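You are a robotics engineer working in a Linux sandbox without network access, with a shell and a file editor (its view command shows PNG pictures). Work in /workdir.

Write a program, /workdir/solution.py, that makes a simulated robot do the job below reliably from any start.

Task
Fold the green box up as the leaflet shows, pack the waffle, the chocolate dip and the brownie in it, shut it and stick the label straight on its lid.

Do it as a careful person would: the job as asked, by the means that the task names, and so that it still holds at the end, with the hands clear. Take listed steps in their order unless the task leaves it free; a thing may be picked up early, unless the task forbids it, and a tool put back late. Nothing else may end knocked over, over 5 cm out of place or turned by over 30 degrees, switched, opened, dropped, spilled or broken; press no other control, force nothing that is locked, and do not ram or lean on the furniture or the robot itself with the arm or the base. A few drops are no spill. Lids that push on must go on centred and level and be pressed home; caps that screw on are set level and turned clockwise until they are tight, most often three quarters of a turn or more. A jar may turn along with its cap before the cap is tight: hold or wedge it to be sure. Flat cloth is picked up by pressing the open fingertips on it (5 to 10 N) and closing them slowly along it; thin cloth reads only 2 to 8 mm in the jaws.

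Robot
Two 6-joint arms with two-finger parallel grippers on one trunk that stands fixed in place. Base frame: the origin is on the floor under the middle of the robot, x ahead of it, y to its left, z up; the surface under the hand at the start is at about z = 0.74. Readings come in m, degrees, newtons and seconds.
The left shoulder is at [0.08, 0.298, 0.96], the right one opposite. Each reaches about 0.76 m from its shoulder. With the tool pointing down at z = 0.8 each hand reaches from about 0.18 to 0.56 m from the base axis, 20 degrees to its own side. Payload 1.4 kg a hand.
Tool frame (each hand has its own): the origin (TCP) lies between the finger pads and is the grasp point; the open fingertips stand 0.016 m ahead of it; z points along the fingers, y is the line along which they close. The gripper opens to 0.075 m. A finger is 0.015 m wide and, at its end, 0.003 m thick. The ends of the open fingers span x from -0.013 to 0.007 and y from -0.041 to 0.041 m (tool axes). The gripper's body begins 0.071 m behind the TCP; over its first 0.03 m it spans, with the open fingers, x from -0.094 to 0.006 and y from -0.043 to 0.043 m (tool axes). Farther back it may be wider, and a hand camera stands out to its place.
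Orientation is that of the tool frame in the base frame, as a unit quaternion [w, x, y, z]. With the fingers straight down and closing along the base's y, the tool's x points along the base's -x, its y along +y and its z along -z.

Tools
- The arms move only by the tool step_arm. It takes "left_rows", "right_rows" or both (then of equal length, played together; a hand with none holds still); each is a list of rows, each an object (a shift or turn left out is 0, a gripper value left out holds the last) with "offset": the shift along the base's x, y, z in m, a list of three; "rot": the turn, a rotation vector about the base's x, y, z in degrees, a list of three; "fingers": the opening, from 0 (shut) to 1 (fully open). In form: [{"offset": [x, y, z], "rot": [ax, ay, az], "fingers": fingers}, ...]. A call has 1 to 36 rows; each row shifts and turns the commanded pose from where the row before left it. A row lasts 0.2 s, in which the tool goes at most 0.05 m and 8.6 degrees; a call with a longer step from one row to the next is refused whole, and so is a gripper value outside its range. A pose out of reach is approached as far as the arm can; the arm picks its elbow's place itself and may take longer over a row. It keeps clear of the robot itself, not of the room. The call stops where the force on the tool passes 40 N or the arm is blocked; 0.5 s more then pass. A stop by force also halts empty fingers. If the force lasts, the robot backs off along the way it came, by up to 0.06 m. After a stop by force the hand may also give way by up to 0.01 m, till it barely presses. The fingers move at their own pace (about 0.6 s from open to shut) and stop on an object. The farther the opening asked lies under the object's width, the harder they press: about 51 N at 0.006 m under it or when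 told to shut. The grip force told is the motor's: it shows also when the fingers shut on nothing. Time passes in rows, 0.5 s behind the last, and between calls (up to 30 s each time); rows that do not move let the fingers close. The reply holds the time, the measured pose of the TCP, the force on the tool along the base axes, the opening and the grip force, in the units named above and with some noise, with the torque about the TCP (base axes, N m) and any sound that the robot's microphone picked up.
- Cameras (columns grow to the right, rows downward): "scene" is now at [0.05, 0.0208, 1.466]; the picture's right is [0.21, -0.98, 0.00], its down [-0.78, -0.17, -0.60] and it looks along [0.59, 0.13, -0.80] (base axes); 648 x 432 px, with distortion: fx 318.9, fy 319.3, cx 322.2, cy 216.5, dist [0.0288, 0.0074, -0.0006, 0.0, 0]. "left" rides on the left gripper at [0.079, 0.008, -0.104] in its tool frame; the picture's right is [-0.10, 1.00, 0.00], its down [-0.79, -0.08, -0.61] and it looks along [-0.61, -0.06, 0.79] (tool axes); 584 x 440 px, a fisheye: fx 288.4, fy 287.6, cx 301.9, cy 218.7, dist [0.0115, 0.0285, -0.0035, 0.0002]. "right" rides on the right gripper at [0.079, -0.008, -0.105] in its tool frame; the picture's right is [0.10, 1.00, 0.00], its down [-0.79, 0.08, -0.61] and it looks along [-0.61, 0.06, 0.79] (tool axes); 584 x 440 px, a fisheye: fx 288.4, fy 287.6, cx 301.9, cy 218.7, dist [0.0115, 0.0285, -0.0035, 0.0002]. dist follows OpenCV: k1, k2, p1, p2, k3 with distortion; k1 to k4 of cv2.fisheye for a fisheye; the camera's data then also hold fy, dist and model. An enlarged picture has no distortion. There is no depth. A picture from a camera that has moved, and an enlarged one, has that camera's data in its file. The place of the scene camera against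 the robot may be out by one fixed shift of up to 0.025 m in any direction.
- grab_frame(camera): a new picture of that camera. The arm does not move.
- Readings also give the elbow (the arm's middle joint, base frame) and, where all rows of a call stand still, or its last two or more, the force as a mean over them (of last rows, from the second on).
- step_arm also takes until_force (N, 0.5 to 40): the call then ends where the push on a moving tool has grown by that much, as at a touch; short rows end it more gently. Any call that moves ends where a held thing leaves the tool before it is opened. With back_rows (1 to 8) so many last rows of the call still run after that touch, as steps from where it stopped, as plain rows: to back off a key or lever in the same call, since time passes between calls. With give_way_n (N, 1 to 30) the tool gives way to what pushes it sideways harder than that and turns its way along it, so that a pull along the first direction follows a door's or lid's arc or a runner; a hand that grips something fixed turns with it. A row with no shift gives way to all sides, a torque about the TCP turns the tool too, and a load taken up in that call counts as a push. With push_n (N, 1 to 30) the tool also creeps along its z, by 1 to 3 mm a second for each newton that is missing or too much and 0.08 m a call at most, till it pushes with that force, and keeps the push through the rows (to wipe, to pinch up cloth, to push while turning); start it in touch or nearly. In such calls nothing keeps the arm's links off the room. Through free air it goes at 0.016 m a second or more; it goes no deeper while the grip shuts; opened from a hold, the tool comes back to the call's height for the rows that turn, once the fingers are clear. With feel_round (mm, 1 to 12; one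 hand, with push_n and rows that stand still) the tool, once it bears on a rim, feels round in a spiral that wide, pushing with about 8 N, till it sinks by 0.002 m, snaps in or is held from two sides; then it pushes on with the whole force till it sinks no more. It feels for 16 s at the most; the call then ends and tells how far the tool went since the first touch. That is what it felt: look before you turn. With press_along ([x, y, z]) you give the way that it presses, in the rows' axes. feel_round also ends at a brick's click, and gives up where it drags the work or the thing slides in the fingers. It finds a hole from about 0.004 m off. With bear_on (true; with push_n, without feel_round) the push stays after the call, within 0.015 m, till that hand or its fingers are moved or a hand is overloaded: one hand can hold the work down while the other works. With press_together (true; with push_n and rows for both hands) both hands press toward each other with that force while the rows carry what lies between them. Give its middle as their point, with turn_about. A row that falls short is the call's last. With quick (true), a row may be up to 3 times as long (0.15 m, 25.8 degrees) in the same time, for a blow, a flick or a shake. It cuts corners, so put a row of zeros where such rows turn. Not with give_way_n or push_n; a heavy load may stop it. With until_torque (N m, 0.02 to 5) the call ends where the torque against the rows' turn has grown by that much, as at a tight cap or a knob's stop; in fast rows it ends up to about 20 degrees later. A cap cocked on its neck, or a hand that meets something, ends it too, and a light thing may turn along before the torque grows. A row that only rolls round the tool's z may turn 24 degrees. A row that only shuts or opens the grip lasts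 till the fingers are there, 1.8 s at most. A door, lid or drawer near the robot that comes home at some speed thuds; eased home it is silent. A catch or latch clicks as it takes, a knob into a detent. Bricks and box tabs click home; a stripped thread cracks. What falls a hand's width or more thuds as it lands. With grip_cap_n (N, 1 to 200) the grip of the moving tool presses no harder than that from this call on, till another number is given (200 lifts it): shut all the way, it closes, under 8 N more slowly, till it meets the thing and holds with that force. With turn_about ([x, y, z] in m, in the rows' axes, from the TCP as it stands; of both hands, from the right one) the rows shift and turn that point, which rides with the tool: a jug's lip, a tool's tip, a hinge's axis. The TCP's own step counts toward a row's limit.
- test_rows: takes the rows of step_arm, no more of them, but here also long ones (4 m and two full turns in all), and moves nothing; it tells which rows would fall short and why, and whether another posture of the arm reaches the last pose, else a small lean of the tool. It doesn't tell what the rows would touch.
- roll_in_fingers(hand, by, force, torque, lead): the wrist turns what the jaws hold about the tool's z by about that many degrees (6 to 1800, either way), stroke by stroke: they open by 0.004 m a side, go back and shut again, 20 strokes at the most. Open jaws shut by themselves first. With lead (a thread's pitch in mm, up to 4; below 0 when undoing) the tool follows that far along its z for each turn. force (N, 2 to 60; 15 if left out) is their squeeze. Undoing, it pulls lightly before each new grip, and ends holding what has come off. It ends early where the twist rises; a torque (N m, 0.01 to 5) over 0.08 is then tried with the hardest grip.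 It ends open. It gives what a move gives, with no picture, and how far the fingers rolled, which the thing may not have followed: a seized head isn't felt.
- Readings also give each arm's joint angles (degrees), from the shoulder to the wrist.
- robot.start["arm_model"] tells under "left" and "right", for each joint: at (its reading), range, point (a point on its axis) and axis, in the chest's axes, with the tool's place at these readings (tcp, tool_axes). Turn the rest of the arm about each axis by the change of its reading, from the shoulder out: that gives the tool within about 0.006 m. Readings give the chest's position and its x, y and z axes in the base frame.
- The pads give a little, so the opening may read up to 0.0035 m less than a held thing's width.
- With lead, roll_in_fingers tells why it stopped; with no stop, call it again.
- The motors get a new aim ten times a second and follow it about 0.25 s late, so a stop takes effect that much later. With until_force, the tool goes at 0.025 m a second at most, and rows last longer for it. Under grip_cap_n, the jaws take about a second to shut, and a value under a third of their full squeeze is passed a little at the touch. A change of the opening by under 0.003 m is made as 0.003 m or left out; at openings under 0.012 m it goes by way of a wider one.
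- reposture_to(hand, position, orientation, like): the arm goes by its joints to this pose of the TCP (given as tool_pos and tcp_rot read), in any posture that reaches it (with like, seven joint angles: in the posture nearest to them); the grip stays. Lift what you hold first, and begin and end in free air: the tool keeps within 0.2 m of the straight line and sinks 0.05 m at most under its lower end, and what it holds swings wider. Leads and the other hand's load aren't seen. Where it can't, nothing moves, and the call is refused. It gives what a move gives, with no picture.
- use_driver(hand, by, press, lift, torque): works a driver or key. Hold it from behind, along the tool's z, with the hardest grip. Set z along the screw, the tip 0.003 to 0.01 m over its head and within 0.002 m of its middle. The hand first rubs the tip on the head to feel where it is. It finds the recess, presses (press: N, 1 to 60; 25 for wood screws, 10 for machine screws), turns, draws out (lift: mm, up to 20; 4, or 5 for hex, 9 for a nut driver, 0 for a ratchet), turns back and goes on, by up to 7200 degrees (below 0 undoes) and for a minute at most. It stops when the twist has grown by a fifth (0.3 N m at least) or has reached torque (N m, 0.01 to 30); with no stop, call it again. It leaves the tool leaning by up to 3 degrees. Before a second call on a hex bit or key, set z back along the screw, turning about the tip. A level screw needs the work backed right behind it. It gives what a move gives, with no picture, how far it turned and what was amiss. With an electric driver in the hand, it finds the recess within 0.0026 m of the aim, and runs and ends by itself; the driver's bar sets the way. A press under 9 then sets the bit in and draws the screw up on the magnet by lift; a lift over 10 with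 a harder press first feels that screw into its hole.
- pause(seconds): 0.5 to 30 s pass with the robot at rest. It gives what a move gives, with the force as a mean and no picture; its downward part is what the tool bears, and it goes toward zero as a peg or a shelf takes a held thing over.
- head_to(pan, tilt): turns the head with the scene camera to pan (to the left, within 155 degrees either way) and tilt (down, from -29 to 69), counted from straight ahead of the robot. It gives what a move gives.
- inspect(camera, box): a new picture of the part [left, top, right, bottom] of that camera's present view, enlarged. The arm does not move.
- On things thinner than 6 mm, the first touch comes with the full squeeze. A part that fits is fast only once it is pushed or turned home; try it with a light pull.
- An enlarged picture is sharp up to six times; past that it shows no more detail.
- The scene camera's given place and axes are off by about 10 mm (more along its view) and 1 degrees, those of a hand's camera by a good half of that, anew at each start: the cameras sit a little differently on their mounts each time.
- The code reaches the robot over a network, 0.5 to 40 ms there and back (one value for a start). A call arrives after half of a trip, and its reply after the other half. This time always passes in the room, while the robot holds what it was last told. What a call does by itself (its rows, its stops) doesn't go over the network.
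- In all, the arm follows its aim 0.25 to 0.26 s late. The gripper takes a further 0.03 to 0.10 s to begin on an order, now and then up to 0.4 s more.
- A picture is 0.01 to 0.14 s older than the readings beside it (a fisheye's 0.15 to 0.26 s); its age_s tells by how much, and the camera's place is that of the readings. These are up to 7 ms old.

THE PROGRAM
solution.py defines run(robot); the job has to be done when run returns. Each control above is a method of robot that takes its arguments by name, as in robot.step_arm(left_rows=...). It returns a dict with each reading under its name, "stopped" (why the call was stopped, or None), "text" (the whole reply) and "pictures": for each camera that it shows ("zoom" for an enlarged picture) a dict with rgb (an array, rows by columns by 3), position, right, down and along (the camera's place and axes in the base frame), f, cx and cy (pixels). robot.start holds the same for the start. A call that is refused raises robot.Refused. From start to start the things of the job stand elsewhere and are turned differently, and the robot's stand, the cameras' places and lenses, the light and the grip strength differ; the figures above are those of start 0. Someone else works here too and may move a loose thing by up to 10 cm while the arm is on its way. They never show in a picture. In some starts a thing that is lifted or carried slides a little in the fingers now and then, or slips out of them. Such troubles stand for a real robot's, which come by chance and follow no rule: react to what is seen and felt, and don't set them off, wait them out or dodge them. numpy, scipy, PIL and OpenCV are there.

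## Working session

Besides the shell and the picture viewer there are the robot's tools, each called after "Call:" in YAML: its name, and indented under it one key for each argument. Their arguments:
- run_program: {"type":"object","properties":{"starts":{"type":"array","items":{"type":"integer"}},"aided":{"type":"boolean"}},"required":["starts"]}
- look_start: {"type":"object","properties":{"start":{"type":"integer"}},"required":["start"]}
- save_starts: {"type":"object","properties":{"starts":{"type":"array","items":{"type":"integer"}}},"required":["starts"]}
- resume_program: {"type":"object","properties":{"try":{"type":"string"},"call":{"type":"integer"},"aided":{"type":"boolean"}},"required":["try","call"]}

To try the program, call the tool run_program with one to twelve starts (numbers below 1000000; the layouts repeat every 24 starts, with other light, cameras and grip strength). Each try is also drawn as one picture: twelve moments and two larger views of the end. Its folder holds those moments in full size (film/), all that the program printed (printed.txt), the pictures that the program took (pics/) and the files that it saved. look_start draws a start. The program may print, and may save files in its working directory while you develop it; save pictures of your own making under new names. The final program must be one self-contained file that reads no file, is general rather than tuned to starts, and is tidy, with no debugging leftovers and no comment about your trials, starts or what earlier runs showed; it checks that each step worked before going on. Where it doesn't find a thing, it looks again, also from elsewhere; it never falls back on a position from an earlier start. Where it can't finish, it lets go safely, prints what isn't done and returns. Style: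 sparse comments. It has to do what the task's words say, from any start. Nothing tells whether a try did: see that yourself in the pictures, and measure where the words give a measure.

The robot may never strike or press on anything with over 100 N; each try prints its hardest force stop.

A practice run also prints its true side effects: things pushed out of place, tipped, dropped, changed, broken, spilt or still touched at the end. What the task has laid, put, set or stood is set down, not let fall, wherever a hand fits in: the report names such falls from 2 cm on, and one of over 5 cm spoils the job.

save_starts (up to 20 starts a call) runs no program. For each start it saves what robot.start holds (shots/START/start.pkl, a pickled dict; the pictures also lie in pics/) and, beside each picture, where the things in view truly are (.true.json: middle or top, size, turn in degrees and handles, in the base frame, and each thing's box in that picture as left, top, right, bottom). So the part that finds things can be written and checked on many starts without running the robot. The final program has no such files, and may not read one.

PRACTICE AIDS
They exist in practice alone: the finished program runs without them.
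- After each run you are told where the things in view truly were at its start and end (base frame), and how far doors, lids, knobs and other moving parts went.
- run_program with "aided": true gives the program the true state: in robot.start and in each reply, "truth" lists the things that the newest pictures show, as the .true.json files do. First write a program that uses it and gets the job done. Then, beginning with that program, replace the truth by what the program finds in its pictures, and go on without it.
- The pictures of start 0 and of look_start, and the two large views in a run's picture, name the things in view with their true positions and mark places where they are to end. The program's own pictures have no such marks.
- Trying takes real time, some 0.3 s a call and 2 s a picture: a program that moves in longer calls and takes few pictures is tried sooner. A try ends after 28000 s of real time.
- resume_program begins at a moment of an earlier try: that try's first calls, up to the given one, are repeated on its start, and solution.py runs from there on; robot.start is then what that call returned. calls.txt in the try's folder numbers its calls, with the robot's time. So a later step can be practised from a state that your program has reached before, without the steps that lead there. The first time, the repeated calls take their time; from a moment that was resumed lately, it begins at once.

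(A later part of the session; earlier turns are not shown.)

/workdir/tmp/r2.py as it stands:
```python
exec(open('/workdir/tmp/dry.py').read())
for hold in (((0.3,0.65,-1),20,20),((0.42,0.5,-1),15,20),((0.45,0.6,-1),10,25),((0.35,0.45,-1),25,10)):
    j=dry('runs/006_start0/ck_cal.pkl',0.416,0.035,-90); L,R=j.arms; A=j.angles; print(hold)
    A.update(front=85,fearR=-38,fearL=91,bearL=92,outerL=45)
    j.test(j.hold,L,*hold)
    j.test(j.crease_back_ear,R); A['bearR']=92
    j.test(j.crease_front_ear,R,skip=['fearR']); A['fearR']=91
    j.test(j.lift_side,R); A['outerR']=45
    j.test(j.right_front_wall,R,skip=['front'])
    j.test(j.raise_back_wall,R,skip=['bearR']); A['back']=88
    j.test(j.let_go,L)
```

```bash
cd /workdir && cat tmp/mv.py; python3 tmp/mv.py 073_start0 248 256; python3 tmp/mv.py 073_start19 225 232;  python3 tmp/mv.py 073_start2 248 262
```

```text
exec(open('/workdir/tmp/off.py').read())
run,a,b=sys.argv[1],int(sys.argv[2]),int(sys.argv[3]); d=glob.glob('runs/%s*'%run)[0]
j=load(d+'/ck_end.pkl'); M=pickle.load(open(d+'/moves.pkl','rb'))
vs=sorted(glob.glob(d+'/v*.pkl')); v=[f for f in vs if int(os.path.basename(f)[1:4])<=a]; B=pickle.load(open(v[-1],'rb'))['B'] if v else j.B
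for m in M:
    if len(m)>8 and a<=m[8]<=b:
        arm=j.left if m[0]=='left' else j.right; arm.way=m[7]; arm.strain=m[10]
        q=arm.chain.ik(m[2],m[3])[0]; T=inv(B)@arm.true_pose(q); G=inv(B)@m[9]
        tips=[apply(T,TIP+[0,s*m[11]/2,0])*1000 for s in (-1,1)]
        print(m[8],m[0][0],'tips',*np.round(tips,1)[:1+(m[11]>0.01)],'lag',np.round((apply(G,TIP)-apply(T,TIP))*1000,1),'F',np.round(B[:3,:3].T@m[4]),'q',np.round(np.degrees(q)).astype(int),m[12])
248 l tips [-237.2   -8.7   51.9] [-281.    -9.3   26.8] lag [1.4 4.  2. ] F [0. 0. 1.] q [-22  31 115  21  54 -12] 
249 l tips [-106.1   -8.8  110.3] [-149.4   -8.8   84.5] lag [-1.9  3.8  2.1] F [-2.  3. -1.] q [ -1  16 123  15  60  11] iL=8 tL=41
250 l tips [-73.7  -9.1  94.1] [-117.2   -9.5   68.7] lag [0.2 4.3 4.5] F [-3.  0.  3.] q [  5  18 125   8  63  17] iL=15 tL=58 oL=78 wL=-4
251 l tips [-71.3  -7.3  90.3] [-114.4   -9.1   64.8] lag [ 10.2   3.2 -20. ] F [-11.  -8.  27.] q [  5  19 125   7  64  20] oL=80
252 l tips [-64.2  -5.   79. ] [-113.6   -7.1   68.4] lag [ -4.7   1.  -55.3] F [-1. -3.  7.] q [ 16  16 126   7  87  22] tL=75 oL=82 wL=-2
253 r tips [95.   9.3 32.2] lag [-1.   3.5  2.5] F [ 1. -2. 23.] q [ 45  40 100  15 118  45] 
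254 l tips [-94.7  -5.9  72.5] lag [ 5.7 -1.3  0.1] F [-1. -1.  3.] q [ 16  16 125   8  87  21] tL=70 iL=10 oL=90
255 l tips [-94.7  -5.9  72.5] lag [ 5.7 -1.3  0.1] F [-2. -2.  4.] q [ 16  16 125   8  87  21] 
256 l tips [-96.2  -4.   72.8] lag [ -3.8  -1.  -50.8] F [-1. -2.  7.] q [ 20  16 125   7  96  18] tL=71 wL=-2
225 l tips [-243.9   -9.3   42.8] [-287.    -9.6   18.1] lag [2.9 4.5 2.8] F [-0.  0.  1.] q [-16  35 112  20  57  -9] 
226 l tips [-106.9  -10.5  109.9] [-149.3  -10.1   84.6] lag [-1.5  5.3  2.2] F [-2.  3. -1.] q [  6  21 118  17  62  13] iL=9 tL=38
227 l tips [-70.4 -11.2  95.4] [-112.9  -10.7   69.6] lag [-3.6  5.9  3.4] F [-1.  0.  2.] q [ 11  23 119  11  65  20] iL=15 tL=53 oL=83 wL=-2
228 l tips [-65.   -9.9  71.7] [-107.9  -10.4   46.4] lag [ 3.8  5.1 -1.6] F [-4. -1. 11.] q [ 13  26 121   6  66  22] tL=77 iL=18 oL=86
229 l tips [-53.1  11.4  66.3] [-101.6   12.4   72.7] lag [-16.2 -16.9 -51.1] F [ -4. -16.  31.] q [ 33  26 114  11 112  19] tL=72 iL=24 beR=101 oR=27 oL=88
230 l tips [-52.2  29.3  68.6] [-88.   29.6  73.3] lag [-23.5 -34.5 -52.6] F [0. 2. 2.] q [ 33  27 114   6 114  19] iL=13 tL=91 beR=98 feR=85 oR=26 oL=85 beL=94
231 r tips [104.6  13.7  27.6] lag [-10.6  -2.1   2.7] F [ 3.  2. 22.] q [ 41  35 110  12 119  50] iL=13
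232 l tips [-71.5  25.6  70.7] lag [ 1.2  2.8 -0.6] F [-1.  1.  1.] q [ 33  27 113   7 114  19] tL=87 oL=88
248 l tips [-238.6   -9.1   51.9] [-281.9   -9.7   27.3] lag [3.3 4.4 2.9] F [-1. -0.  2.] q [-15  29 120  17  56  -9] 
249 l tips [-109.9   -7.8  110.8] [-152.7   -7.7   85.5] lag [1.6 2.8 1.3] F [-2.  2. -1.] q [  6  16 124  14  62  13] iL=6 tL=40
250 l tips [-73.2  -8.8  95.1] [-116.    -8.5   69.7] lag [-0.7  3.7  3.5] F [-2.  1.  3.] q [ 12  18 125   7  65  20] iL=12 tL=57 oL=81 wL=-2
251 l tips [-65.2  -7.7  67.4] [-108.    -8.5   41.8] lag [4.  3.1 2.9] F [-1.  2.  5.] q [ 14  23 127   0  66  22] tL=78 iL=21 oL=87 wL=-2
252 l tips [-62.5  -6.3  10. ] [-112.    -5.6   16.6] lag [-6.4  0.9  5. ] F [-1. -2.  0.] q [ 33  30 121   5 110  21] iL=64 oL=89 beR=98 feR=86 tL=88 beL=90
253 l tips [-91.3  -4.4  12.6] [-105.6   -4.9   14.9] lag [ 4.8 -0.3  4.6] F [-7. -2.  7.] q [ 33  30 121   6 112  23] oL=90 iL=112 tL=68
254 l tips [-91.1  -4.2  12.7] [-105.3   -4.7   15. ] lag [ 4.6 -0.5  4.5] F [-6. -2.  7.] q [ 33  30 121   6 112  23] 
255 l tips [-91.2  -4.   12.8] [-105.7   -4.5   15.1] lag [ 4.8 -0.7  4.4] F [-4. -1.  3.] q [ 33  30 121   6 112  23] 
256 l tips [-94.   -8.   16.2] lag [-1.7  3.   5.8] F [ 4.  3. -4.] q [ 28  26 126   0 101  20] 
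257 l tips [-94.   -8.   16.2] lag [-1.7  3.   5.8] F [ 4.  3. -4.] q [ 28  26 126   0 101  20] 
258 l tips [-94.7  -0.6  15.4] lag [-0.8 11.5  0.6] F [-0. -7. 14.] q [ 30  25 138 -23 107  19] iL=112 tL=68 oR=24
259 l tips [-93.8   1.4  13. ] lag [-1.8  9.5 -3. ] F [-3. -9. 30.] q [ 31  26 138 -24 107  18] oR=22
260 l tips [-92.8   1.3  12.8] lag [-2.9  9.6 -2.8] F [-2. -9. 35.] q [ 31  26 139 -24 107  18] 
261 l tips [-92.6   2.9  16.9] lag [-0.2 -1.6 -4.1] F [ 1. -2. 11.] q [ 31  25 138 -24 107  18] 
262 l tips [-92.6   3.   16.9] lag [-0.2 -1.7 -4.1] F [ 3. -1. 11.] q [ 30  25 139 -24 107  18] 
```

```bash
cd /workdir && cat exp/r2.py; sed -n '/def roll_side/,/def release/p' src_bak_071/60_fold.py; python3 tmp/mv.py 072_start13 300 321; python3 tmp/mv.py 072_start13 330 349 | grep " r "
```

```text
def experiment(j):
    L,R=j.arms; j.attempt=0
    try:
        j.look(); j.lock_sides()
    except Trouble as e: note('TROUBLE',e)
    snap(j,'end',TALL,arms=[])
    def roll_side(self, arm):
        """One fingertip pushes the side up and over; the other then backs the outer wall while the jaws close."""
        s, width, self.clicks = arm.side, 0.05, 0

        def tip(a, z, lean=30):
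            return self.at((s * a, -5, z), (-s * tan(lean), tan(25 + min(lean, 0) / 3), -1), finger=(-s, 0, 0), width=width)

        def push(poses, a, z):
            self.go({arm: poses}, step=0.008, turn=3, loads={arm: self.force(s * a, 0, z)})

        def about(centre, radius, angle):
            return np.add(centre, polar(angle, radius))

        first = self.angles["outer" + "LR"[s > 0]]
        a, z = about((103.3, 0), 139.2, first)
        self.approach(arm, tip(a + 16, z - 22), width / OPEN, clear=0.16, tolerance=None)
        push([tip(*about((108, 0), 112, w)) for w in np.linspace(first + 5, 90, 6)], -1.5, 0)
        push([tip(*about((104, 68), 43, w)) for w in (105, 120, 135)], -3, -3)
        push([tip(*about((103, 70), 42, w)) for w in (150, 165, 180)], 0, -4)
        push([tip(60, 55, 20), tip(59, 40, 10), tip(64, 25, 0), tip(69, 14, -12)], 0, -2)
        self.grip(arm, 0.0, grip_cap_n=35)
        self.trace("shut", arm)
        self.grip(arm, 0.0, grip_cap_n=10)
        self.go({arm: tip(75, 22, 0)}, step=0.004, turn=3, loads={arm: np.zeros(3)})
        for cap, down in ((10, 14), (16, 24), (22, 30)):
            self.grip(arm, 0.0, grip_cap_n=cap)
            self.bear({arm: [0, 0, -down]})
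            self.trace("down %s" % self.clicks, arm)
            if self.clicks >= 2 and down > 20:
                break
        self.play({arm: [arm.T] * 3}, loads={arm: [0, 0, -15]})
        self.grip(arm, 0.0, grip_cap_n=40)

    def release(self, arm, fingers=0.42, back=0.09):
300 l tips [-420.4 -174.4  229.5] lag [-0.9 -0.7  2.4] F [ 1. -2. -2.] q [-42   5  98  77  88 -15] 
302 l tips [-233.7   -1.    52.6] [-277.     0.8   27.2] lag [-1.4  4.8  1.4] F [-1.  0.  1.] q [-18  32 115  18  54  -6] 
303 l tips [-104.5   -9.5  110.6] [-147.4   -7.2   85.1] lag [-2.9  6.2  1.6] F [-1.  3. -0.] q [  3  18 120  15  60  17] iL=4 tL=26
304 l tips [-68.4 -11.6  95.5] [-111.4   -9.3   69.9] lag [-4.6  6.5  3.2] F [-2.  1.  3.] q [  9  21 121   9  63  23] iL=11 tL=43 oL=90
305 l tips [-63.6 -11.2  62.1] [-107.6  -10.    37.7] lag [3.7 6.  7.6] F [0. 1. 3.] q [ 11  26 123   2  66  25] tL=88 beL=93
306 l tips [-63.8  -7.8  12.6] [-113.2   -5.4   21.9] lag [-4.2  2.6  2. ] F [-2. -3.  1.] q [ 28  36 105  23 107  26] iL=58 oL=90 feL=90 tL=91 beL=92
307 l tips [-95.   -5.8  18.2] [-111.7   -5.5   22.2] lag [10.7  1.6 -1. ] F [-6. -2.  8.] q [ 28  37 105  26 109  27] iL=111 oL=90 tL=69 beL=90
308 l tips [-94.8  -5.7  18.3] [-111.6   -5.4   22.3] lag [10.5  1.6 -1.1] F [-7. -2.  7.] q [ 28  37 105  26 109  27] 
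309 l tips [-94.7  -5.7  18.1] [-111.7   -5.4   22.2] lag [10.5  1.6 -1. ] F [-5. -1.  5.] q [ 28  37 105  26 109  27] 
310 l tips [-96.8  -7.6  18.4] lag [2.2 3.8 3.5] F [ 2.  3. -2.] q [ 23  30 118   9  98  23] iL=105 tL=75
311 l tips [-95.9  -7.6  16. ] lag [1.5 3.7 5.9] F [ 1.  1. 11.] q [ 23  30 118   8  98  23] iL=102 tL=78
312 l tips [-96.7  -7.6  16.3] lag [2.1 3.8 5.7] F [ 0. -0. -4.] q [ 23  30 118   8  98  23] 
313 l tips [-96.8  -7.4  16.5] lag [2.2 3.6 5.5] F [-0.  1. -4.] q [ 23  30 118   8  98  23] 
314 l tips [-97.7   4.4  13.4] lag [ 4.6 18.6  8.6] F [-1. -4.  7.] q [ 25  28 132 -19 104  20] beR=98 feR=89
315 l tips [-97.5   8.1  13.5] lag [ 4.4 14.9  8.4] F [-2. -6.  7.] q [ 25  29 132 -20 105  20] beR=97 feR=88
316 l tips [-97.6  10.2  13.7] lag [ 4.4 12.8  8.2] F [-3. -9.  9.] q [ 25  29 132 -20 105  20] 
317 l tips [-97.6  12.5  13.7] lag [ 4.5 10.4  8.2] F [-2. -8.  6.] q [ 25  29 131 -20 105  20] 
318 l tips [-97.5  13.4  14.3] lag [4.5 9.6 7.6] F [-1. -5. -1.] q [ 25  29 131 -20 105  20] 
319 l tips [-97.8  13.7  10.2] lag [ 4.5  9.3 -6.3] F [ -3. -13.  32.] q [ 25  30 131 -21 105  20] iL=89 tL=91
320 l tips [-97.9  13.7  10. ] lag [ 4.6  9.3 -6.1] F [ -3. -10.  32.] q [ 25  30 131 -21 105  20] 
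321 l tips [-98.2  13.6  12.7] lag [ 0.3  0.1 -2.7] F [-1. -3. -1.] q [ 25  29 131 -20 105  20] 
330 r tips [279.3 -19.8  50.2] [237.9 -18.   77.5] lag [  2.4  13.9 -27.9] F [  7. -14.  30.] q [ -1  23 123  11  59  15] 
331 r tips [150.   -3.2  87. ] [106.6  -3.7 112.7] lag [ 1.3 -1.6 -0.3] F [ 2. -4. -0.] q [ 21  23 114  10  72  33] iR=4 tR=29
332 r tips [113.5  -6.8  70.3] [70.4 -7.3 96.4] lag [3.3 2.  2.6] F [ 3. -2.  3.] q [ 26  27 112   6  74  38] tR=42 iR=9 oR=90 feR=90
333 r tips [109.6  -7.2  37.5] [65.5 -6.6 62.3] lag [-4.9  1.9  7.6] F [-1.  1.  4.] q [ 27  32 113   2  77  39] tR=90 iR=13 oR=87
334 r tips [111.5  -1.2  21.6] [62.3 -1.2 13.1] lag [ 6.6 -3.8  1.8] F [ 3. -3.  1.] q [ 40  52  77  43 110  38] iR=52 oR=89 tR=98 beR=90
335 r tips [108.2  -0.9  21.4] [91.9 -0.6 17.8] lag [-6.6 -4.2 -0.4] F [ 7. -2.  5.] q [ 40  52  76  45 112  38] oR=90 iR=110 tR=70
336 r tips [107.8  -0.7  21.8] [91.8 -0.4 18.2] lag [-6.3 -4.4 -0.8] F [ 5. -1.  6.] q [ 40  52  76  45 112  38] 
337 r tips [107.8  -0.8  21.8] [91.6 -0.5 18.2] lag [-6.3 -4.3 -0.8] F [ 2. -1.  4.] q [ 40  52  76  45 112  38] 
338 r tips [103.5  -6.2  14.6] lag [1.1 1.2 7.4] F [-4.  3. -2.] q [ 37  42  97  22 104  36] oR=90 iR=102 tR=78
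339 r tips [102.1  -6.3  15.3] lag [2.5 1.3 6.7] F [-2.  1. 13.] q [ 37  42  97  22 104  35] iR=101 tR=79
340 r tips [102.4  -6.3  14.6] lag [2.1 1.3 7.4] F [-1.  0. -3.] q [ 37  42  97  22 104  36] 
341 r tips [102.2  -6.2  14.8] lag [2.2 1.3 7.2] F [-3. -1. -4.] q [ 37  42  97  22 104  35] 
342 r tips [103.8   3.9  13.8] lag [ 0.6 18.3  8.2] F [-2. -2.  3.] q [ 40  38 111  -1 114  33] 
343 r tips [101.6   7.5  14.6] lag [ 2.7 14.7  7.4] F [ 2. -6.  4.] q [ 40  38 111  -2 114  32] 
344 r tips [101.7   9.2  14.5] lag [ 2.6 13.   7.5] F [ 3. -8.  5.] q [ 40  38 111  -3 115  32] 
345 r tips [101.9   9.6  14.5] lag [ 2.4 12.6  7.5] F [ 1. -8.  3.] q [ 40  38 111  -2 115  32] 
346 r tips [102.3   9.6  14.3] lag [ 2.  12.6  7.7] F [ 0. -8. -2.] q [ 40  38 111  -3 115  32] 
347 r tips [101.8  13.2  13.9] lag [ 2.6  9.  -9.8] F [  3. -15.  27.] q [ 40  39 111  -4 116  32] 
348 r tips [101.9  13.2  13.9] lag [ 2.5  8.9 -9.8] F [  2. -13.  26.] q [ 40  39 111  -4 116  32] 
349 r tips [102.4  13.3  13.5] lag [-0.5 -0.1  0.4] F [ 1. -5. -0.] q [ 40  39 111  -4 116  32] 
```

```bash
cd /workdir && python3 tmp/mv.py 073_start4 184 197 | cut -c1-150; python3 tmp/mv.py 073_start4 247 292 | cut -c1-150;  python3 tmp/mv.py 073_start4 313 352 | cut -c1-150; grep -h "toff\|calibrated" runs/073*/log.txt
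```

```text
184 l tips [ -46.1 -147.9    3.9] lag [6.1 1.6 2.1] F [-0. -0.  2.] q [ 62  28 131  12 113 -31] 
185 l tips [ -43.4 -146.6    4. ] lag [3.4 0.3 2. ] F [-2. -1.  2.] q [ 62  28 131  11 113 -31] 
186 l tips [ -42.2 -126.5    4. ] lag [2.2 3.1 2. ] F [-2. -3.  2.] q [ 59  29 129  11 111 -35] 
187 l tips [ -42.  -114.6   26.9] lag [2.  8.8 4. ] F [ 1. -5. -2.] q [ 56  26 125  18 109 -38] F=39
188 l tips [-42.3 -78.3  51.6] lag [ 2.3 -6.1 -2.7] F [-1. -4. -4.] q [ 52  24 121  20 110 -42] F=77
189 l tips [-42.2 -53.3  54.2] lag [ 2.2 -3.6 -0.4] F [-3. -7.  1.] q [ 48  26 117  21 109 -45] F=102
190 l tips [-40.4 -33.5  47.3] lag [ 0.4  2.9 -3.1] F [2. 1. 1.] q [ 46  30 114  21 108 -48] F=123 feL=1 beR=1 tL=1
191 r tips [29.9 20.2 -2. ] lag [-0.4 -0.5  2. ] F [-2.  3. 22.] q [28 60 73 35 63 28] F=92 feL=10
192 l tips [-45.1 -31.6  23.5] lag [ 5.1 15.8  8.7] F [-1. -7.  3.] q [ 41  37 104  32  98 -50] F=101
193 l tips [-44.8 -35.6  -2.1] lag [ 4.8 27.5 18.5] F [-0. -9. 14.] q [ 41  41 103  31  96 -51] F=102
194 l tips [-45.3 -36.2  -2.1] lag [ 5.3 28.2 18.5] F [ 2. -7. 18.] q [ 41  41 103  31  96 -51] 
195 l tips [-45.2 -36.5  -2. ] lag [ 5.2 28.5 18.4] F [ 2. -7. 22.] q [ 41  41 103  31  96 -51] 
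196 l tips [-45.2 -36.7  -1.9] lag [ 5.2 28.7 18.3] F [ 2. -8. 24.] q [ 41  41 103  31  96 -51] 
197 l tips [-45.2 -36.7  -1.9] lag [ 5.2 28.7 18.3] F [ 2. -8. 25.] q [ 41  41 103  31  96 -51] 
247 r tips [170.3  81.3   0.7] [95.6 80.3  8.5] lag [-3.9  3.2  5. ] F [-0.  0.  1.] q [21 65 53 54 86 23] 
248 r tips [170.1  81.4   1.2] [95.4 80.4  8.8] lag [-3.7  3.1  4.6] F [ 3. -6.  0.] q [21 66 52 54 86 23] 
249 r tips [168.5  81.    1. ] [93.8 79.9  9.3] lag [-2.1  3.6  4.4] F [-1.  1. -1.] q [21 66 52 55 85 23] 
250 r tips [165.3  84.4   1.7] [90.8 83.1 11. ] lag [1.  0.3 3.2] F [-0.  1. -2.] q [21 66 52 54 85 23] 
251 l tips [-26.1  12.4   2.2] lag [ 2.6  4.4 -2.2] F [-2. -3. 24.] q [ 26  39 117  -9  87  27] 
251 r tips [164.7  83.9  -3.4] [90.4 83.4  4.9] lag [-2.5  0.3  0.8] F [ 3. -5.  4.] q [22 67 51 54 86 24] 
252 l tips [-24.6  15.    4.8] lag [ 1.   1.8 -4.8] F [-5. -4. 19.] q [ 26  39 116  -8  86  27] 
252 r tips [155.1  81.4  -3.5] [80.5 80.   5.4] lag [-0.7  3.3  0.6] F [ 9. -5.  4.] q [23 66 53 51 85 24] 
253 l tips [-24.3  15.2   4.7] lag [ 0.7  1.7 -4.7] F [-6. -1. 20.] q [ 26  39 116  -8  86  27] 
253 r tips [153.9  81.8  -3.3] [79.3 80.3  5.6] lag [-1.5  2.9  0.4] F [12. -4.  5.] q [23 66 53 51 85 24] 
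254 l tips [-22.8  14.2   5. ] lag [-0.7  2.6 -5. ] F [-4. -2. 19.] q [ 26  39 116  -8  86  27] 
254 r tips [115.6  82.2  14.6] [42.5 77.4 30.9] lag [36.2  4.2 -4.1] F [-1.  2. -1.] q [25 64 52 49 81 25] 
255 l tips [-22.9  14.3   4.9] lag [-0.6  2.6 -4.9] F [-3. -1. 20.] q [ 26  39 116  -8  86  27] 
255 r tips [107.1  81.9  25.4] [33.9 77.9 42. ] lag [34.3  4.1  1.4] F [ 1. -1. -1.] q [26 62 54 48 82 27] 
256 l tips [-24.2  12.7   3.7] lag [ 0.6  4.1 -3.7] F [-1. -2. 22.] q [ 26  39 116  -8  86  27] 
256 r tips [107.8  79.3  22.9] [33.9 76.1 36.1] lag [17.9  6.3  6.1] F [-3.  5. -1.] q [27 62 55 48 86 28] 
257 l tips [-26.1  13.    3.3] lag [ 2.6  3.8 -3.3] F [-2. -2. 24.] q [ 25  39 116  -9  86  27] 
257 r tips [111.6  78.7  26.2] [37.1 76.6 34.8] lag [-1.2  6.4 12.7] F [-4.  5. -0.] q [28 62 54 49 90 29] 
258 l tips [-25.4  12.4   2.6] lag [ 1.8  4.5 -2.6] F [-1. -2. 24.] q [ 25  39 116  -9  86  27] 
258 r tips [63.5 83.7  1.6] [-11.2  81.    9.3] lag [-5.2  1.7  2.8] F [ 5. -4.  1.] q [34 66 51 42 96 33] 
259 r tips [63.8 84.5  0.1] [-10.7  82.1   6.8] lag [-5.6  0.7  4.8] F [-2.  2. 10.] q [34 67 52 42 97 33] 
260 r tips [117.8  82.8  80.7] [43.1 80.4 88.2] lag [-2.   2.4  8.7] F [-0. -0. -1.] q [28 56 53 54 92 28] 
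261 r tips [ 560.5 -197.5  230.1] [ 491.4 -168.1  228.1] lag [-2.   2.9  3.1] F [1. 2. 1.] q [-41   5  99  79  90 -16] 
263 r tips [169.5  83.8   0.5] [94.8 82.2  8.2] lag [-4.1  2.4  5.2] F [ 0. -1.  1.] q [21 67 51 55 86 22] 
264 r tips [165.9  85.7   2.2] [91.3 83.8 10.8] lag [-0.5  0.7  3.1] F [ 2. -3. -0.] q [22 67 50 55 85 22] 
265 l tips [-24.9  12.4   2.7] lag [ 1.4  4.5 -2.7] F [-2. -2. 24.] q [ 25  39 116  -9  86  27] 
265 r tips [166.   81.9  -3.8] [91.6 80.3  3.9] lag [-4.7  4.3  1.5] F [-3.  5.  7.] q [22 64 56 50 87 23] 
266 l tips [-24.8  15.3   4.7] lag [ 1.2  1.6 -4.7] F [-5. -2. 20.] q [ 26  39 116  -8  86  27] 
266 r tips [155.1  80.9  -3.6] [80.5 79.3  4.9] lag [-1.7  5.2  0.9] F [ 8. -5.  6.] q [23 66 53 51 86 24] 
267 l tips [-24.2  15.1   4.5] lag [ 0.7  1.8 -4.5] F [-7. -2. 19.] q [ 26  39 116  -9  85  27] 
267 r tips [153.9  81.2  -3.3] [79.3 79.5  5.3] lag [-2.5  5.   0.6] F [11. -4.  7.] q [23 66 53 51 86 24] 
268 l tips [-23.2  14.1   4.6] lag [-0.4  2.7 -4.6] F [-4.  0. 18.] q [ 26  39 116  -8  86  27] 
268 r tips [123.2  82.1   6.1] [49.6 78.  20.4] lag [27.8  5.3  5.4] F [ 0.  0. -2.] q [25 65 51 51 82 25] 
269 l tips [-23.3  13.9   4.5] lag [-0.3  3.  -4.5] F [-4. -2. 21.] q [ 26  39 116  -8  86  27] 
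269 r tips [106.1  85.2  26.8] [33.1 80.5 43.7] lag [34.2  2.4 -0.1] F [ 2. -4. -0.] q [26 63 52 49 82 26] 
270 l tips [-24.6  12.1   3.2] lag [ 1.   4.8 -3.2] F [-2. -3. 22.] q [ 26  39 116  -9  86  27] 
270 r tips [107.9  84.9  25.5] [34.1 81.5 38.9] lag [16.8  2.   3.4] F [ 3. -5. -1.] q [27 62 53 48 86 28] 
271 l tips [-24.8  12.3   3.3] lag [ 1.3  4.5 -3.3] F [-0. -1. 23.] q [ 25  39 117  -9  86  27] 
271 r tips [110.5  86.5  32.8] [36.  84.  41.8] lag [-1.1 -0.2  5.9] F [ 1. -1.  1.] q [28 62 53 50 90 28] 
272 l tips [-24.7  12.    2.3] lag [ 1.2  4.9 -2.3] F [-3. -1. 23.] q [ 25  39 117  -9  86  27] 
272 r tips [65.4 83.4 -0.3] [-9.4 80.3  6. ] lag [-8.1  2.8  5.4] F [-4.  4.  2.] q [34 66 53 40 97 33] 
273 r tips [64.6 84.1  0.2] [-9.9 80.9  6.1] lag [-7.4  2.3  5. ] F [-0.  0.  8.] q [35 65 55 39 98 33] 
274 r tips [116.2  86.9  83.8] [41.5 83.9 91.4] lag [-1.4 -0.3  5.6] F [-1. -0. -1.] q [28 56 52 54 92 27] 
275 r tips [ 560.8 -198.   229. ] [ 491.7 -168.6  227.1] lag [-2.3  3.4  4.1] F [1. 1. 2.] q [-41   5  99  79  90 -17] 
277 r tips [168.   83.5   1.2] [93.3 81.8  8.8] lag [-2.8  2.8  4.6] F [ 0. -0.  2.] q [22 67 50 56 86 22] 
278 r tips [166.8  81.6  -2.4] [92.2 79.8  5.9] lag [-1.6  4.7  7.8] F [-1.  2. -1.] q [21 67 51 55 85 22] 
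279 r tips [167.   83.   -0.1] [92.4 81.3  8.5] lag [-1.8  3.3  5.4] F [-1.  2. -1.] q [21 67 50 55 85 22] 
280 r tips [166.   84.4   2.1] [91.4 82.7 10.9] lag [-0.8  1.9  3.1] F [-0.  1. -2.] q [21 67 50 55 85 22] 
281 l tips [-24.6  12.1   2.4] lag [ 1.1  4.8 -2.4] F [-1. -3. 24.] q [ 25  39 117  -9  86  27] 
281 r tips [167.   83.1  -3.5] [92.6 81.7  4.5] lag [-5.9  3.   1.1] F [-1.  5.  5.] q [22 65 55 51 86 23] 
282 l tips [-24.5  15.4   4.8] lag [ 0.9  1.4 -4.8] F [-7. -3. 21.] q [ 26  39 116  -9  86  27] 
282 r tips [154.4  84.5  -3.3] [79.8 83.   5.5] lag [-1.2  1.6  0.4] F [ 7. -2.  5.] q [23 66 52 51 86 24] 
283 l tips [-23.9  15.    4.5] lag [ 0.4  1.8 -4.5] F [-8. -2. 20.] q [ 26  39 116  -9  86  28] 
283 r tips [153.   83.3  -3.1] [78.5 81.5  5.8] lag [-1.9  2.9  0.2] F [12. -1.  6.] q [23 66 52 51 86 24] 
284 l tips [-22.7  14.2   4.7] lag [-0.9  2.7 -4.7] F [-4. -1. 19.] q [ 26  39 116  -8  86  27] beR=12
284 r tips [150.1  83.6   7.9] [75.6 81.7 17.3] lag [1.2 2.7 6. ] F [ 7.  1. -2.] q [23 65 52 53 86 24] beR=12
285 l tips [-23.3  14.2   4.6] lag [-0.2  2.7 -4.6] F [-5. -3. 21.] q [ 26  39 116  -9  86  27] beR=38
285 r tips [142.   85.1  31.5] [67.6 82.9 41. ] lag [-1.1  1.3 -1.1] F [ 7. -4.  2.] q [24 62 52 53 87 25] beR=38
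286 l tips [-24.1  12.4   3.5] lag [ 0.6  4.4 -3.5] F [-1. -2. 23.] q [ 26  39 117  -9  86  27] beR=44
286 r tips [137.7  85.8  36. ] [63.  83.8 42.4] lag [-12.8   0.4  -3.6] F [ 8. -5.  3.] q [26 62 52 53 90 26] beR=44
287 l tips [-24.7  12.4   3.3] lag [ 1.1  4.5 -3.3] F [-1. -1. 24.] q [ 26  39 117  -9  86  27] beR=46
287 r tips [135.7  86.3  38.2] [60.6 84.9 41.6] lag [-26.2  -0.5   3.3] F [ 6. -5.  2.] q [27 61 52 53 93 27] beR=46
288 l tips [-24.9  12.3   2.3] lag [ 1.4  4.5 -2.3] F [-2. -5. 26.] q [ 26  39 117  -9  86  27] beR=34
288 r tips [140.5  84.9  27.5] [66.4 86.5 15.4] lag [-83.7  -1.  -13.2] F [11.  1.  9.] q [ 31  63  55  49 109  30] beR=34
289 r tips [146.4  85.7  13.3] [72.4 88.   0.6] lag [-89.6  -2.1   1.3] F [12.  0. 15.] q [ 31  64  56  48 109  30] beR=18
290 r tips [116.7  85.7  84.2] [42.  82.8 91.9] lag [-2.1  0.9  5.1] F [-1.  3. -1.] q [28 56 51 55 92 27] beR=25
291 r tips [ 562.7 -197.7  229.8] [ 493.6 -168.2  227.8] lag [-4.2  3.1  3.4] F [2. 2. 1.] q [-41   5  98  79  90 -17] 
313 r tips [258.   -2.1  -0.2] [182.9  -2.1  -0.1] lag [-5.4  2.1  5.8] F [ 0. -0.  1.] q [16 51 83 48 88 17] 
314 r tips [256.6  -1.4   1.2] [181.5  -1.    1. ] lag [-4.1  1.2  4.6] F [ 0.  2. -1.] q [17 51 82 49 88 17] 
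315 r tips [255.3  -4.3   0.4] [180.2  -4.    1. ] lag [-2.8  4.2  5. ] F [-1.  4. -0.] q [16 51 82 49 87 17] 
316 r tips [254.   -0.9   5.8] [178.9  -0.6   6.8] lag [-1.5  0.7 -0.6] F [-0.  1. -1.] q [16 50 82 49 87 17] 
317 l tips [-23.8  12.1   2.7] lag [ 1.4  4.3 -2.7] F [-2. -3. 24.] q [ 25  39 117 -10  86  27] 
317 r tips [252.3   0.7  -2.4] [177.5   0.8  -1.3] lag [-3.9 -0.7 -0.5] F [ 3. -3.  6.] q [17 52 82 47 87 17] 
318 l tips [-23.4  15.    4.7] lag [ 1.   1.5 -4.7] F [-6. -2. 20.] q [ 26  39 116  -9  86  28] 
318 r tips [243.    1.   -3.1] [167.9   1.1  -1.1] lag [-2.4 -1.1 -0.2] F [10. -4.  5.] q [18 52 81 47 86 18] 
319 l tips [-23.1  14.8   4.6] lag [ 0.7  1.6 -4.6] F [-7. -2. 20.] q [ 26  39 116  -9  86  28] 
319 r tips [242.4   0.5  -2.9] [167.3   0.4  -0.8] lag [-3.9 -0.5 -0.5] F [13. -4.  4.] q [18 52 81 47 86 18] 
320 l tips [-21.9  14.6   4.7] lag [-0.6  1.8 -4.7] F [-5. -2. 21.] q [ 26  39 116  -8  86  28] iR=10 tR=10 oR=5
320 r tips [234.5   0.9  32.2] [159.5   0.7  34.7] lag [ 1.3 -0.8  3.1] F [ 6. -1. -2.] q [18 48 79 53 86 19] iR=10 tR=10 oR=5
321 l tips [-22.3  13.6   4.6] lag [-0.2  2.8 -4.6] F [-2. -1. 21.] q [ 26  39 116  -9  87  28] tR=-0 oR=1 iR=-0
321 r tips [204.6  -5.1  41.8] [130.1  -5.8  51.6] lag [14.6  5.4  2.9] F [-1.  1. -1.] q [20 47 78 53 81 20] tR=-0 oR=1 iR=-0
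322 l tips [-23.1  12.1   3.1] lag [ 0.7  4.3 -3.1] F [-3. -2. 24.] q [ 26  39 116  -9  87  28] 
322 r tips [182.2   0.1  57.6] [108.    0.2  68.8] lag [ 7.  -0.2  0.4] F [ 2. -5. -0.] q [22 48 74 56 80 23] 
323 l tips [-23.7  11.6   1.8] lag [ 1.2  4.8 -1.8] F [-3. -2. 25.] q [ 26  39 117  -9  87  28] 
323 r tips [164.    0.3  83.7] [89.5  0.5 93. ] lag [-1.  -0.4  1.4] F [ 3. -4.  0.] q [24 49 66 64 82 25] 
324 l tips [-23.8  11.6   1.7] lag [ 1.3  4.9 -1.7] F [-2. -3. 26.] q [ 26  39 117  -9  87  28] 
324 r tips [ 92.8  -6.3 105.8] [ 18.   -7.2 112.6] lag [-7.7  6.8 11.9] F [-1.  1. -1.] q [34 51 56 66 88 34] 
325 r tips [ 92.9  -6.  105.9] [ 18.2  -6.8 112.7] lag [-7.9  6.4 11.8] F [-1.  2. -1.] q [34 51 56 66 88 34] 
326 r tips [230.1   0.6 137.8] [155.1   0.7 141.9] lag [-4.6 -0.6  8.4] F [-1.  0. -2.] q [18 42 65 73 85 19] 
327 r tips [ 560.3 -202.9  227.4] [ 491.7 -172.3  225.5] lag [-3.8 -1.3  5.7] F [-3. -2. -2.] q [-41   6  98  79  90 -16] 
329 r tips [257.7  -2.5  -0.3] [182.6  -2.4  -0.4] lag [-5.2  1.9  6. ] F [-1.  0.  2.] q [16 51 82 48 88 17] 
330 r tips [256.3  -1.2  -0.2] [181.2  -1.   -0.1] lag [-3.8  0.6  5.8] F [ 1. -1. -1.] q [17 51 82 48 88 17] 
331 r tips [255.1  -0.8   1.4] [180.   -0.4   2. ] lag [-2.5  0.1  3.9] F [-0.  1. -2.] q [16 51 82 48 87 17] 
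332 l tips [-23.8  11.7   1.7] lag [ 1.3  4.7 -1.7] F [-2. -3. 24.] q [ 26  39 117  -9  87  28] 
332 r tips [253.7   0.9  -2.3] [178.9   1.3  -1.5] lag [-5.3 -1.6 -0.5] F [ 4. -4.  5.] q [17 52 82 47 88 17] 
333 l tips [-23.1  15.2   4.5] lag [ 0.6  1.2 -4.5] F [-7. -3. 21.] q [ 26  39 116  -9  86  28] 
333 r tips [242.9   0.6  -2.8] [167.9   1.   -1.1] lag [-2.4 -1.2 -0.4] F [ 9. -3.  6.] q [18 52 81 47 87 18] 
334 l tips [-22.6  15.1   4.6] lag [ 0.2  1.3 -4.6] F [-8. -1. 20.] q [ 26  39 116  -9  86  28] 
334 r tips [242.3  -0.2  -2.9] [167.2   0.1  -1.1] lag [-3.8 -0.4 -0.4] F [13. -4.  6.] q [18 52 81 47 86 18] 
335 l tips [-21.3  14.1   4.4] lag [-1.1  2.3 -4.4] F [-6. -2. 22.] q [ 26  39 116  -9  87  28] iR=10 tR=10 oR=4
335 r tips [235.3   0.3  30. ] [160.3   0.3  32.4] lag [ 0.5 -0.7  5.3] F [ 5. -0. -1.] q [18 49 79 53 86 19] iR=10 tR=10 oR=4
336 l tips [-23.1  11.9   3.2] lag [ 0.6  4.5 -3.2] F [-4. -3. 24.] q [ 26  39 117  -9  87  28] iR=12 tR=12 oR=7
336 r tips [231.3   1.4  41.8] [156.3   1.4  45.7] lag [-11.9  -1.8   5.9] F [ 4.  1. -1.] q [18 47 79 54 85 19] iR=12 tR=12 oR=7
337 l tips [-23.2  12.    2.9] lag [ 0.8  4.4 -2.9] F [-4. -3. 25.] q [ 26  39 117  -9  87  28] iR=18 tR=43 oR=-0
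337 r tips [207.2   2.2  58.5] [132.3   2.6  63.4] lag [-17.7  -2.7   2.6] F [ 5. -3.  2.] q [21 47 75 57 85 22] iR=18 tR=43 oR=-0
338 l tips [-23.6  11.9   1.8] lag [ 1.2  4.6 -1.8] F [-2. -3. 25.] q [ 26  39 117  -9  87  28] tR=16 iR=3
338 r tips [167.8  -0.4  81.9] [93.2  0.1 90.5] lag [-4.8 -0.   3.6] F [ 2. -5. -1.] q [24 48 67 63 82 25] tR=16 iR=3
339 l tips [-24.2  10.6  -0.3] lag [1.7 5.8 0.3] F [-3. -3. 27.] q [ 26  39 117 -10  87  28] 
339 r tips [ 93.2  -4.7 104.6] [ 18.4  -5.7 111.7] lag [-8.2  5.3 13. ] F [-2.  3. -1.] q [34 51 56 66 88 34] 
340 r tips [ 93.4  -4.3 104.7] [ 18.6  -5.  111.7] lag [-8.4  4.7 12.9] F [-1.  2. -2.] q [34 51 57 65 88 34] 
341 r tips [232.3  -1.3 139.3] [157.3  -1.  143.1] lag [-6.8  0.8  7. ] F [ 0. -0. -2.] q [18 41 66 73 85 19] 
342 r tips [ 563.  -204.9  226.9] [ 494.2 -174.9  225.2] lag [-6.4  1.   6.2] F [-2. -2. -1.] q [-41   6  98  79  90 -17] 
344 r tips [257.1  -3.1   0.2] [182.   -2.6   0.2] lag [-4.3  2.8  3.5] F [-1.  0.  3.] q [16 51 82 48 88 17] 
345 r tips [256.4  -2.3   0.1] [181.3  -2.    0.2] lag [-3.5  2.1  3.5] F [ 1. -1.  1.] q [16 51 82 48 88 17] 
346 r tips [253.2   3.6  -1. ] [178.2   3.9   0.1] lag [-0.4 -3.8  4.1] F [ 0.  1. -1.] q [16 51 82 47 87 17] 
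347 r tips [254.   -0.3  -0.1] [178.9   0.    0.7] lag [-1.2  0.1  3.3] F [ 2. -1. -2.] q [17 51 82 48 87 17] 
348 l tips [-24.2  14.8   2.7] lag [ 1.8  1.6 -2.7] F [-6. -4. 25.] q [ 26  39 116 -10  87  28] tR=15
348 r tips [240.5   0.1   4.6] [165.4   0.9   7.5] lag [-5.6 -0.5 -1.8] F [ 5. -4.  2.] q [17 52 80 49 86 19] tR=15
349 l tips [-24.2  14.8   2.7] lag [ 1.8  1.6 -2.7] F [-6. -4. 25.] q [ 26  39 117 -10  87  28] iR=12 tR=33 oR=4
349 r tips [219.6   0.2  41.8] [144.9   1.   49.5] lag [-0.3 -0.6  4. ] F [ 2.  0. -1.] q [19 47 79 53 82 20] iR=12 tR=33 oR=4
350 l tips [-23.1  14.5   3.9] lag [ 0.6  1.9 -3.9] F [-4. -4. 25.] q [ 26  39 117 -10  87  28] iR=17 tR=48 oR=8
350 r tips [193.6   0.1  58.8] [119.    0.7  67.5] lag [-4.2 -0.3  0.5] F [ 4. -4.  1.] q [21 47 74 57 82 23] iR=17 tR=48 oR=8
351 l tips [-23.5  12.    0.4] lag [ 1.1  4.4 -0.4] F [-3. -4. 25.] q [ 26  39 117 -10  87  28] iR=14 tR=46 oR=24
351 r tips [172.3   0.7  81.9] [97.6  1.2 89.9] lag [-9.2 -0.8  3.9] F [ 4. -5. -0.] q [24 49 66 64 83 25] iR=14 tR=46 oR=24
352 l tips [-23.7  11.1  -0.5] lag [1.2 5.3 0.5] F [-3. -3. 25.] q [ 26  39 117  -9  87  28] tR=48 oR=64
352 r tips [100.   -3.8 107.6] [ 25.1  -4.2 113.1] lag [-15.    4.4  10.7] F [ 1.  0. -1.] q [34 51 56 67 89 34] tR=48 oR=64
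[41] calibrated [9, 9] [True, True] 0.69
[42] toff [-5.6  0.5  0. ]
[41] calibrated [9, 9] [True, True] 0.55
[42] toff [-2.8  0.9  0. ]
[41] calibrated [8, 9] [True, True] 0.59
[42] toff [-2.  -2.2  0. ]
[41] calibrated [9, 9] [True, True] 0.76
[42] toff [ 1.4 -2.   0. ]
[41] calibrated [9, 9] [True, True] 0.52
[42] toff [ 6.6 -1.9  0. ]
[41] calibrated [9, 9] [True, True] 0.69
[42] toff [-7.8  2.1  0. ]
[41] calibrated [9, 9] [True, True] 0.6
[42] toff [-1.7  1.1  0. ]
```

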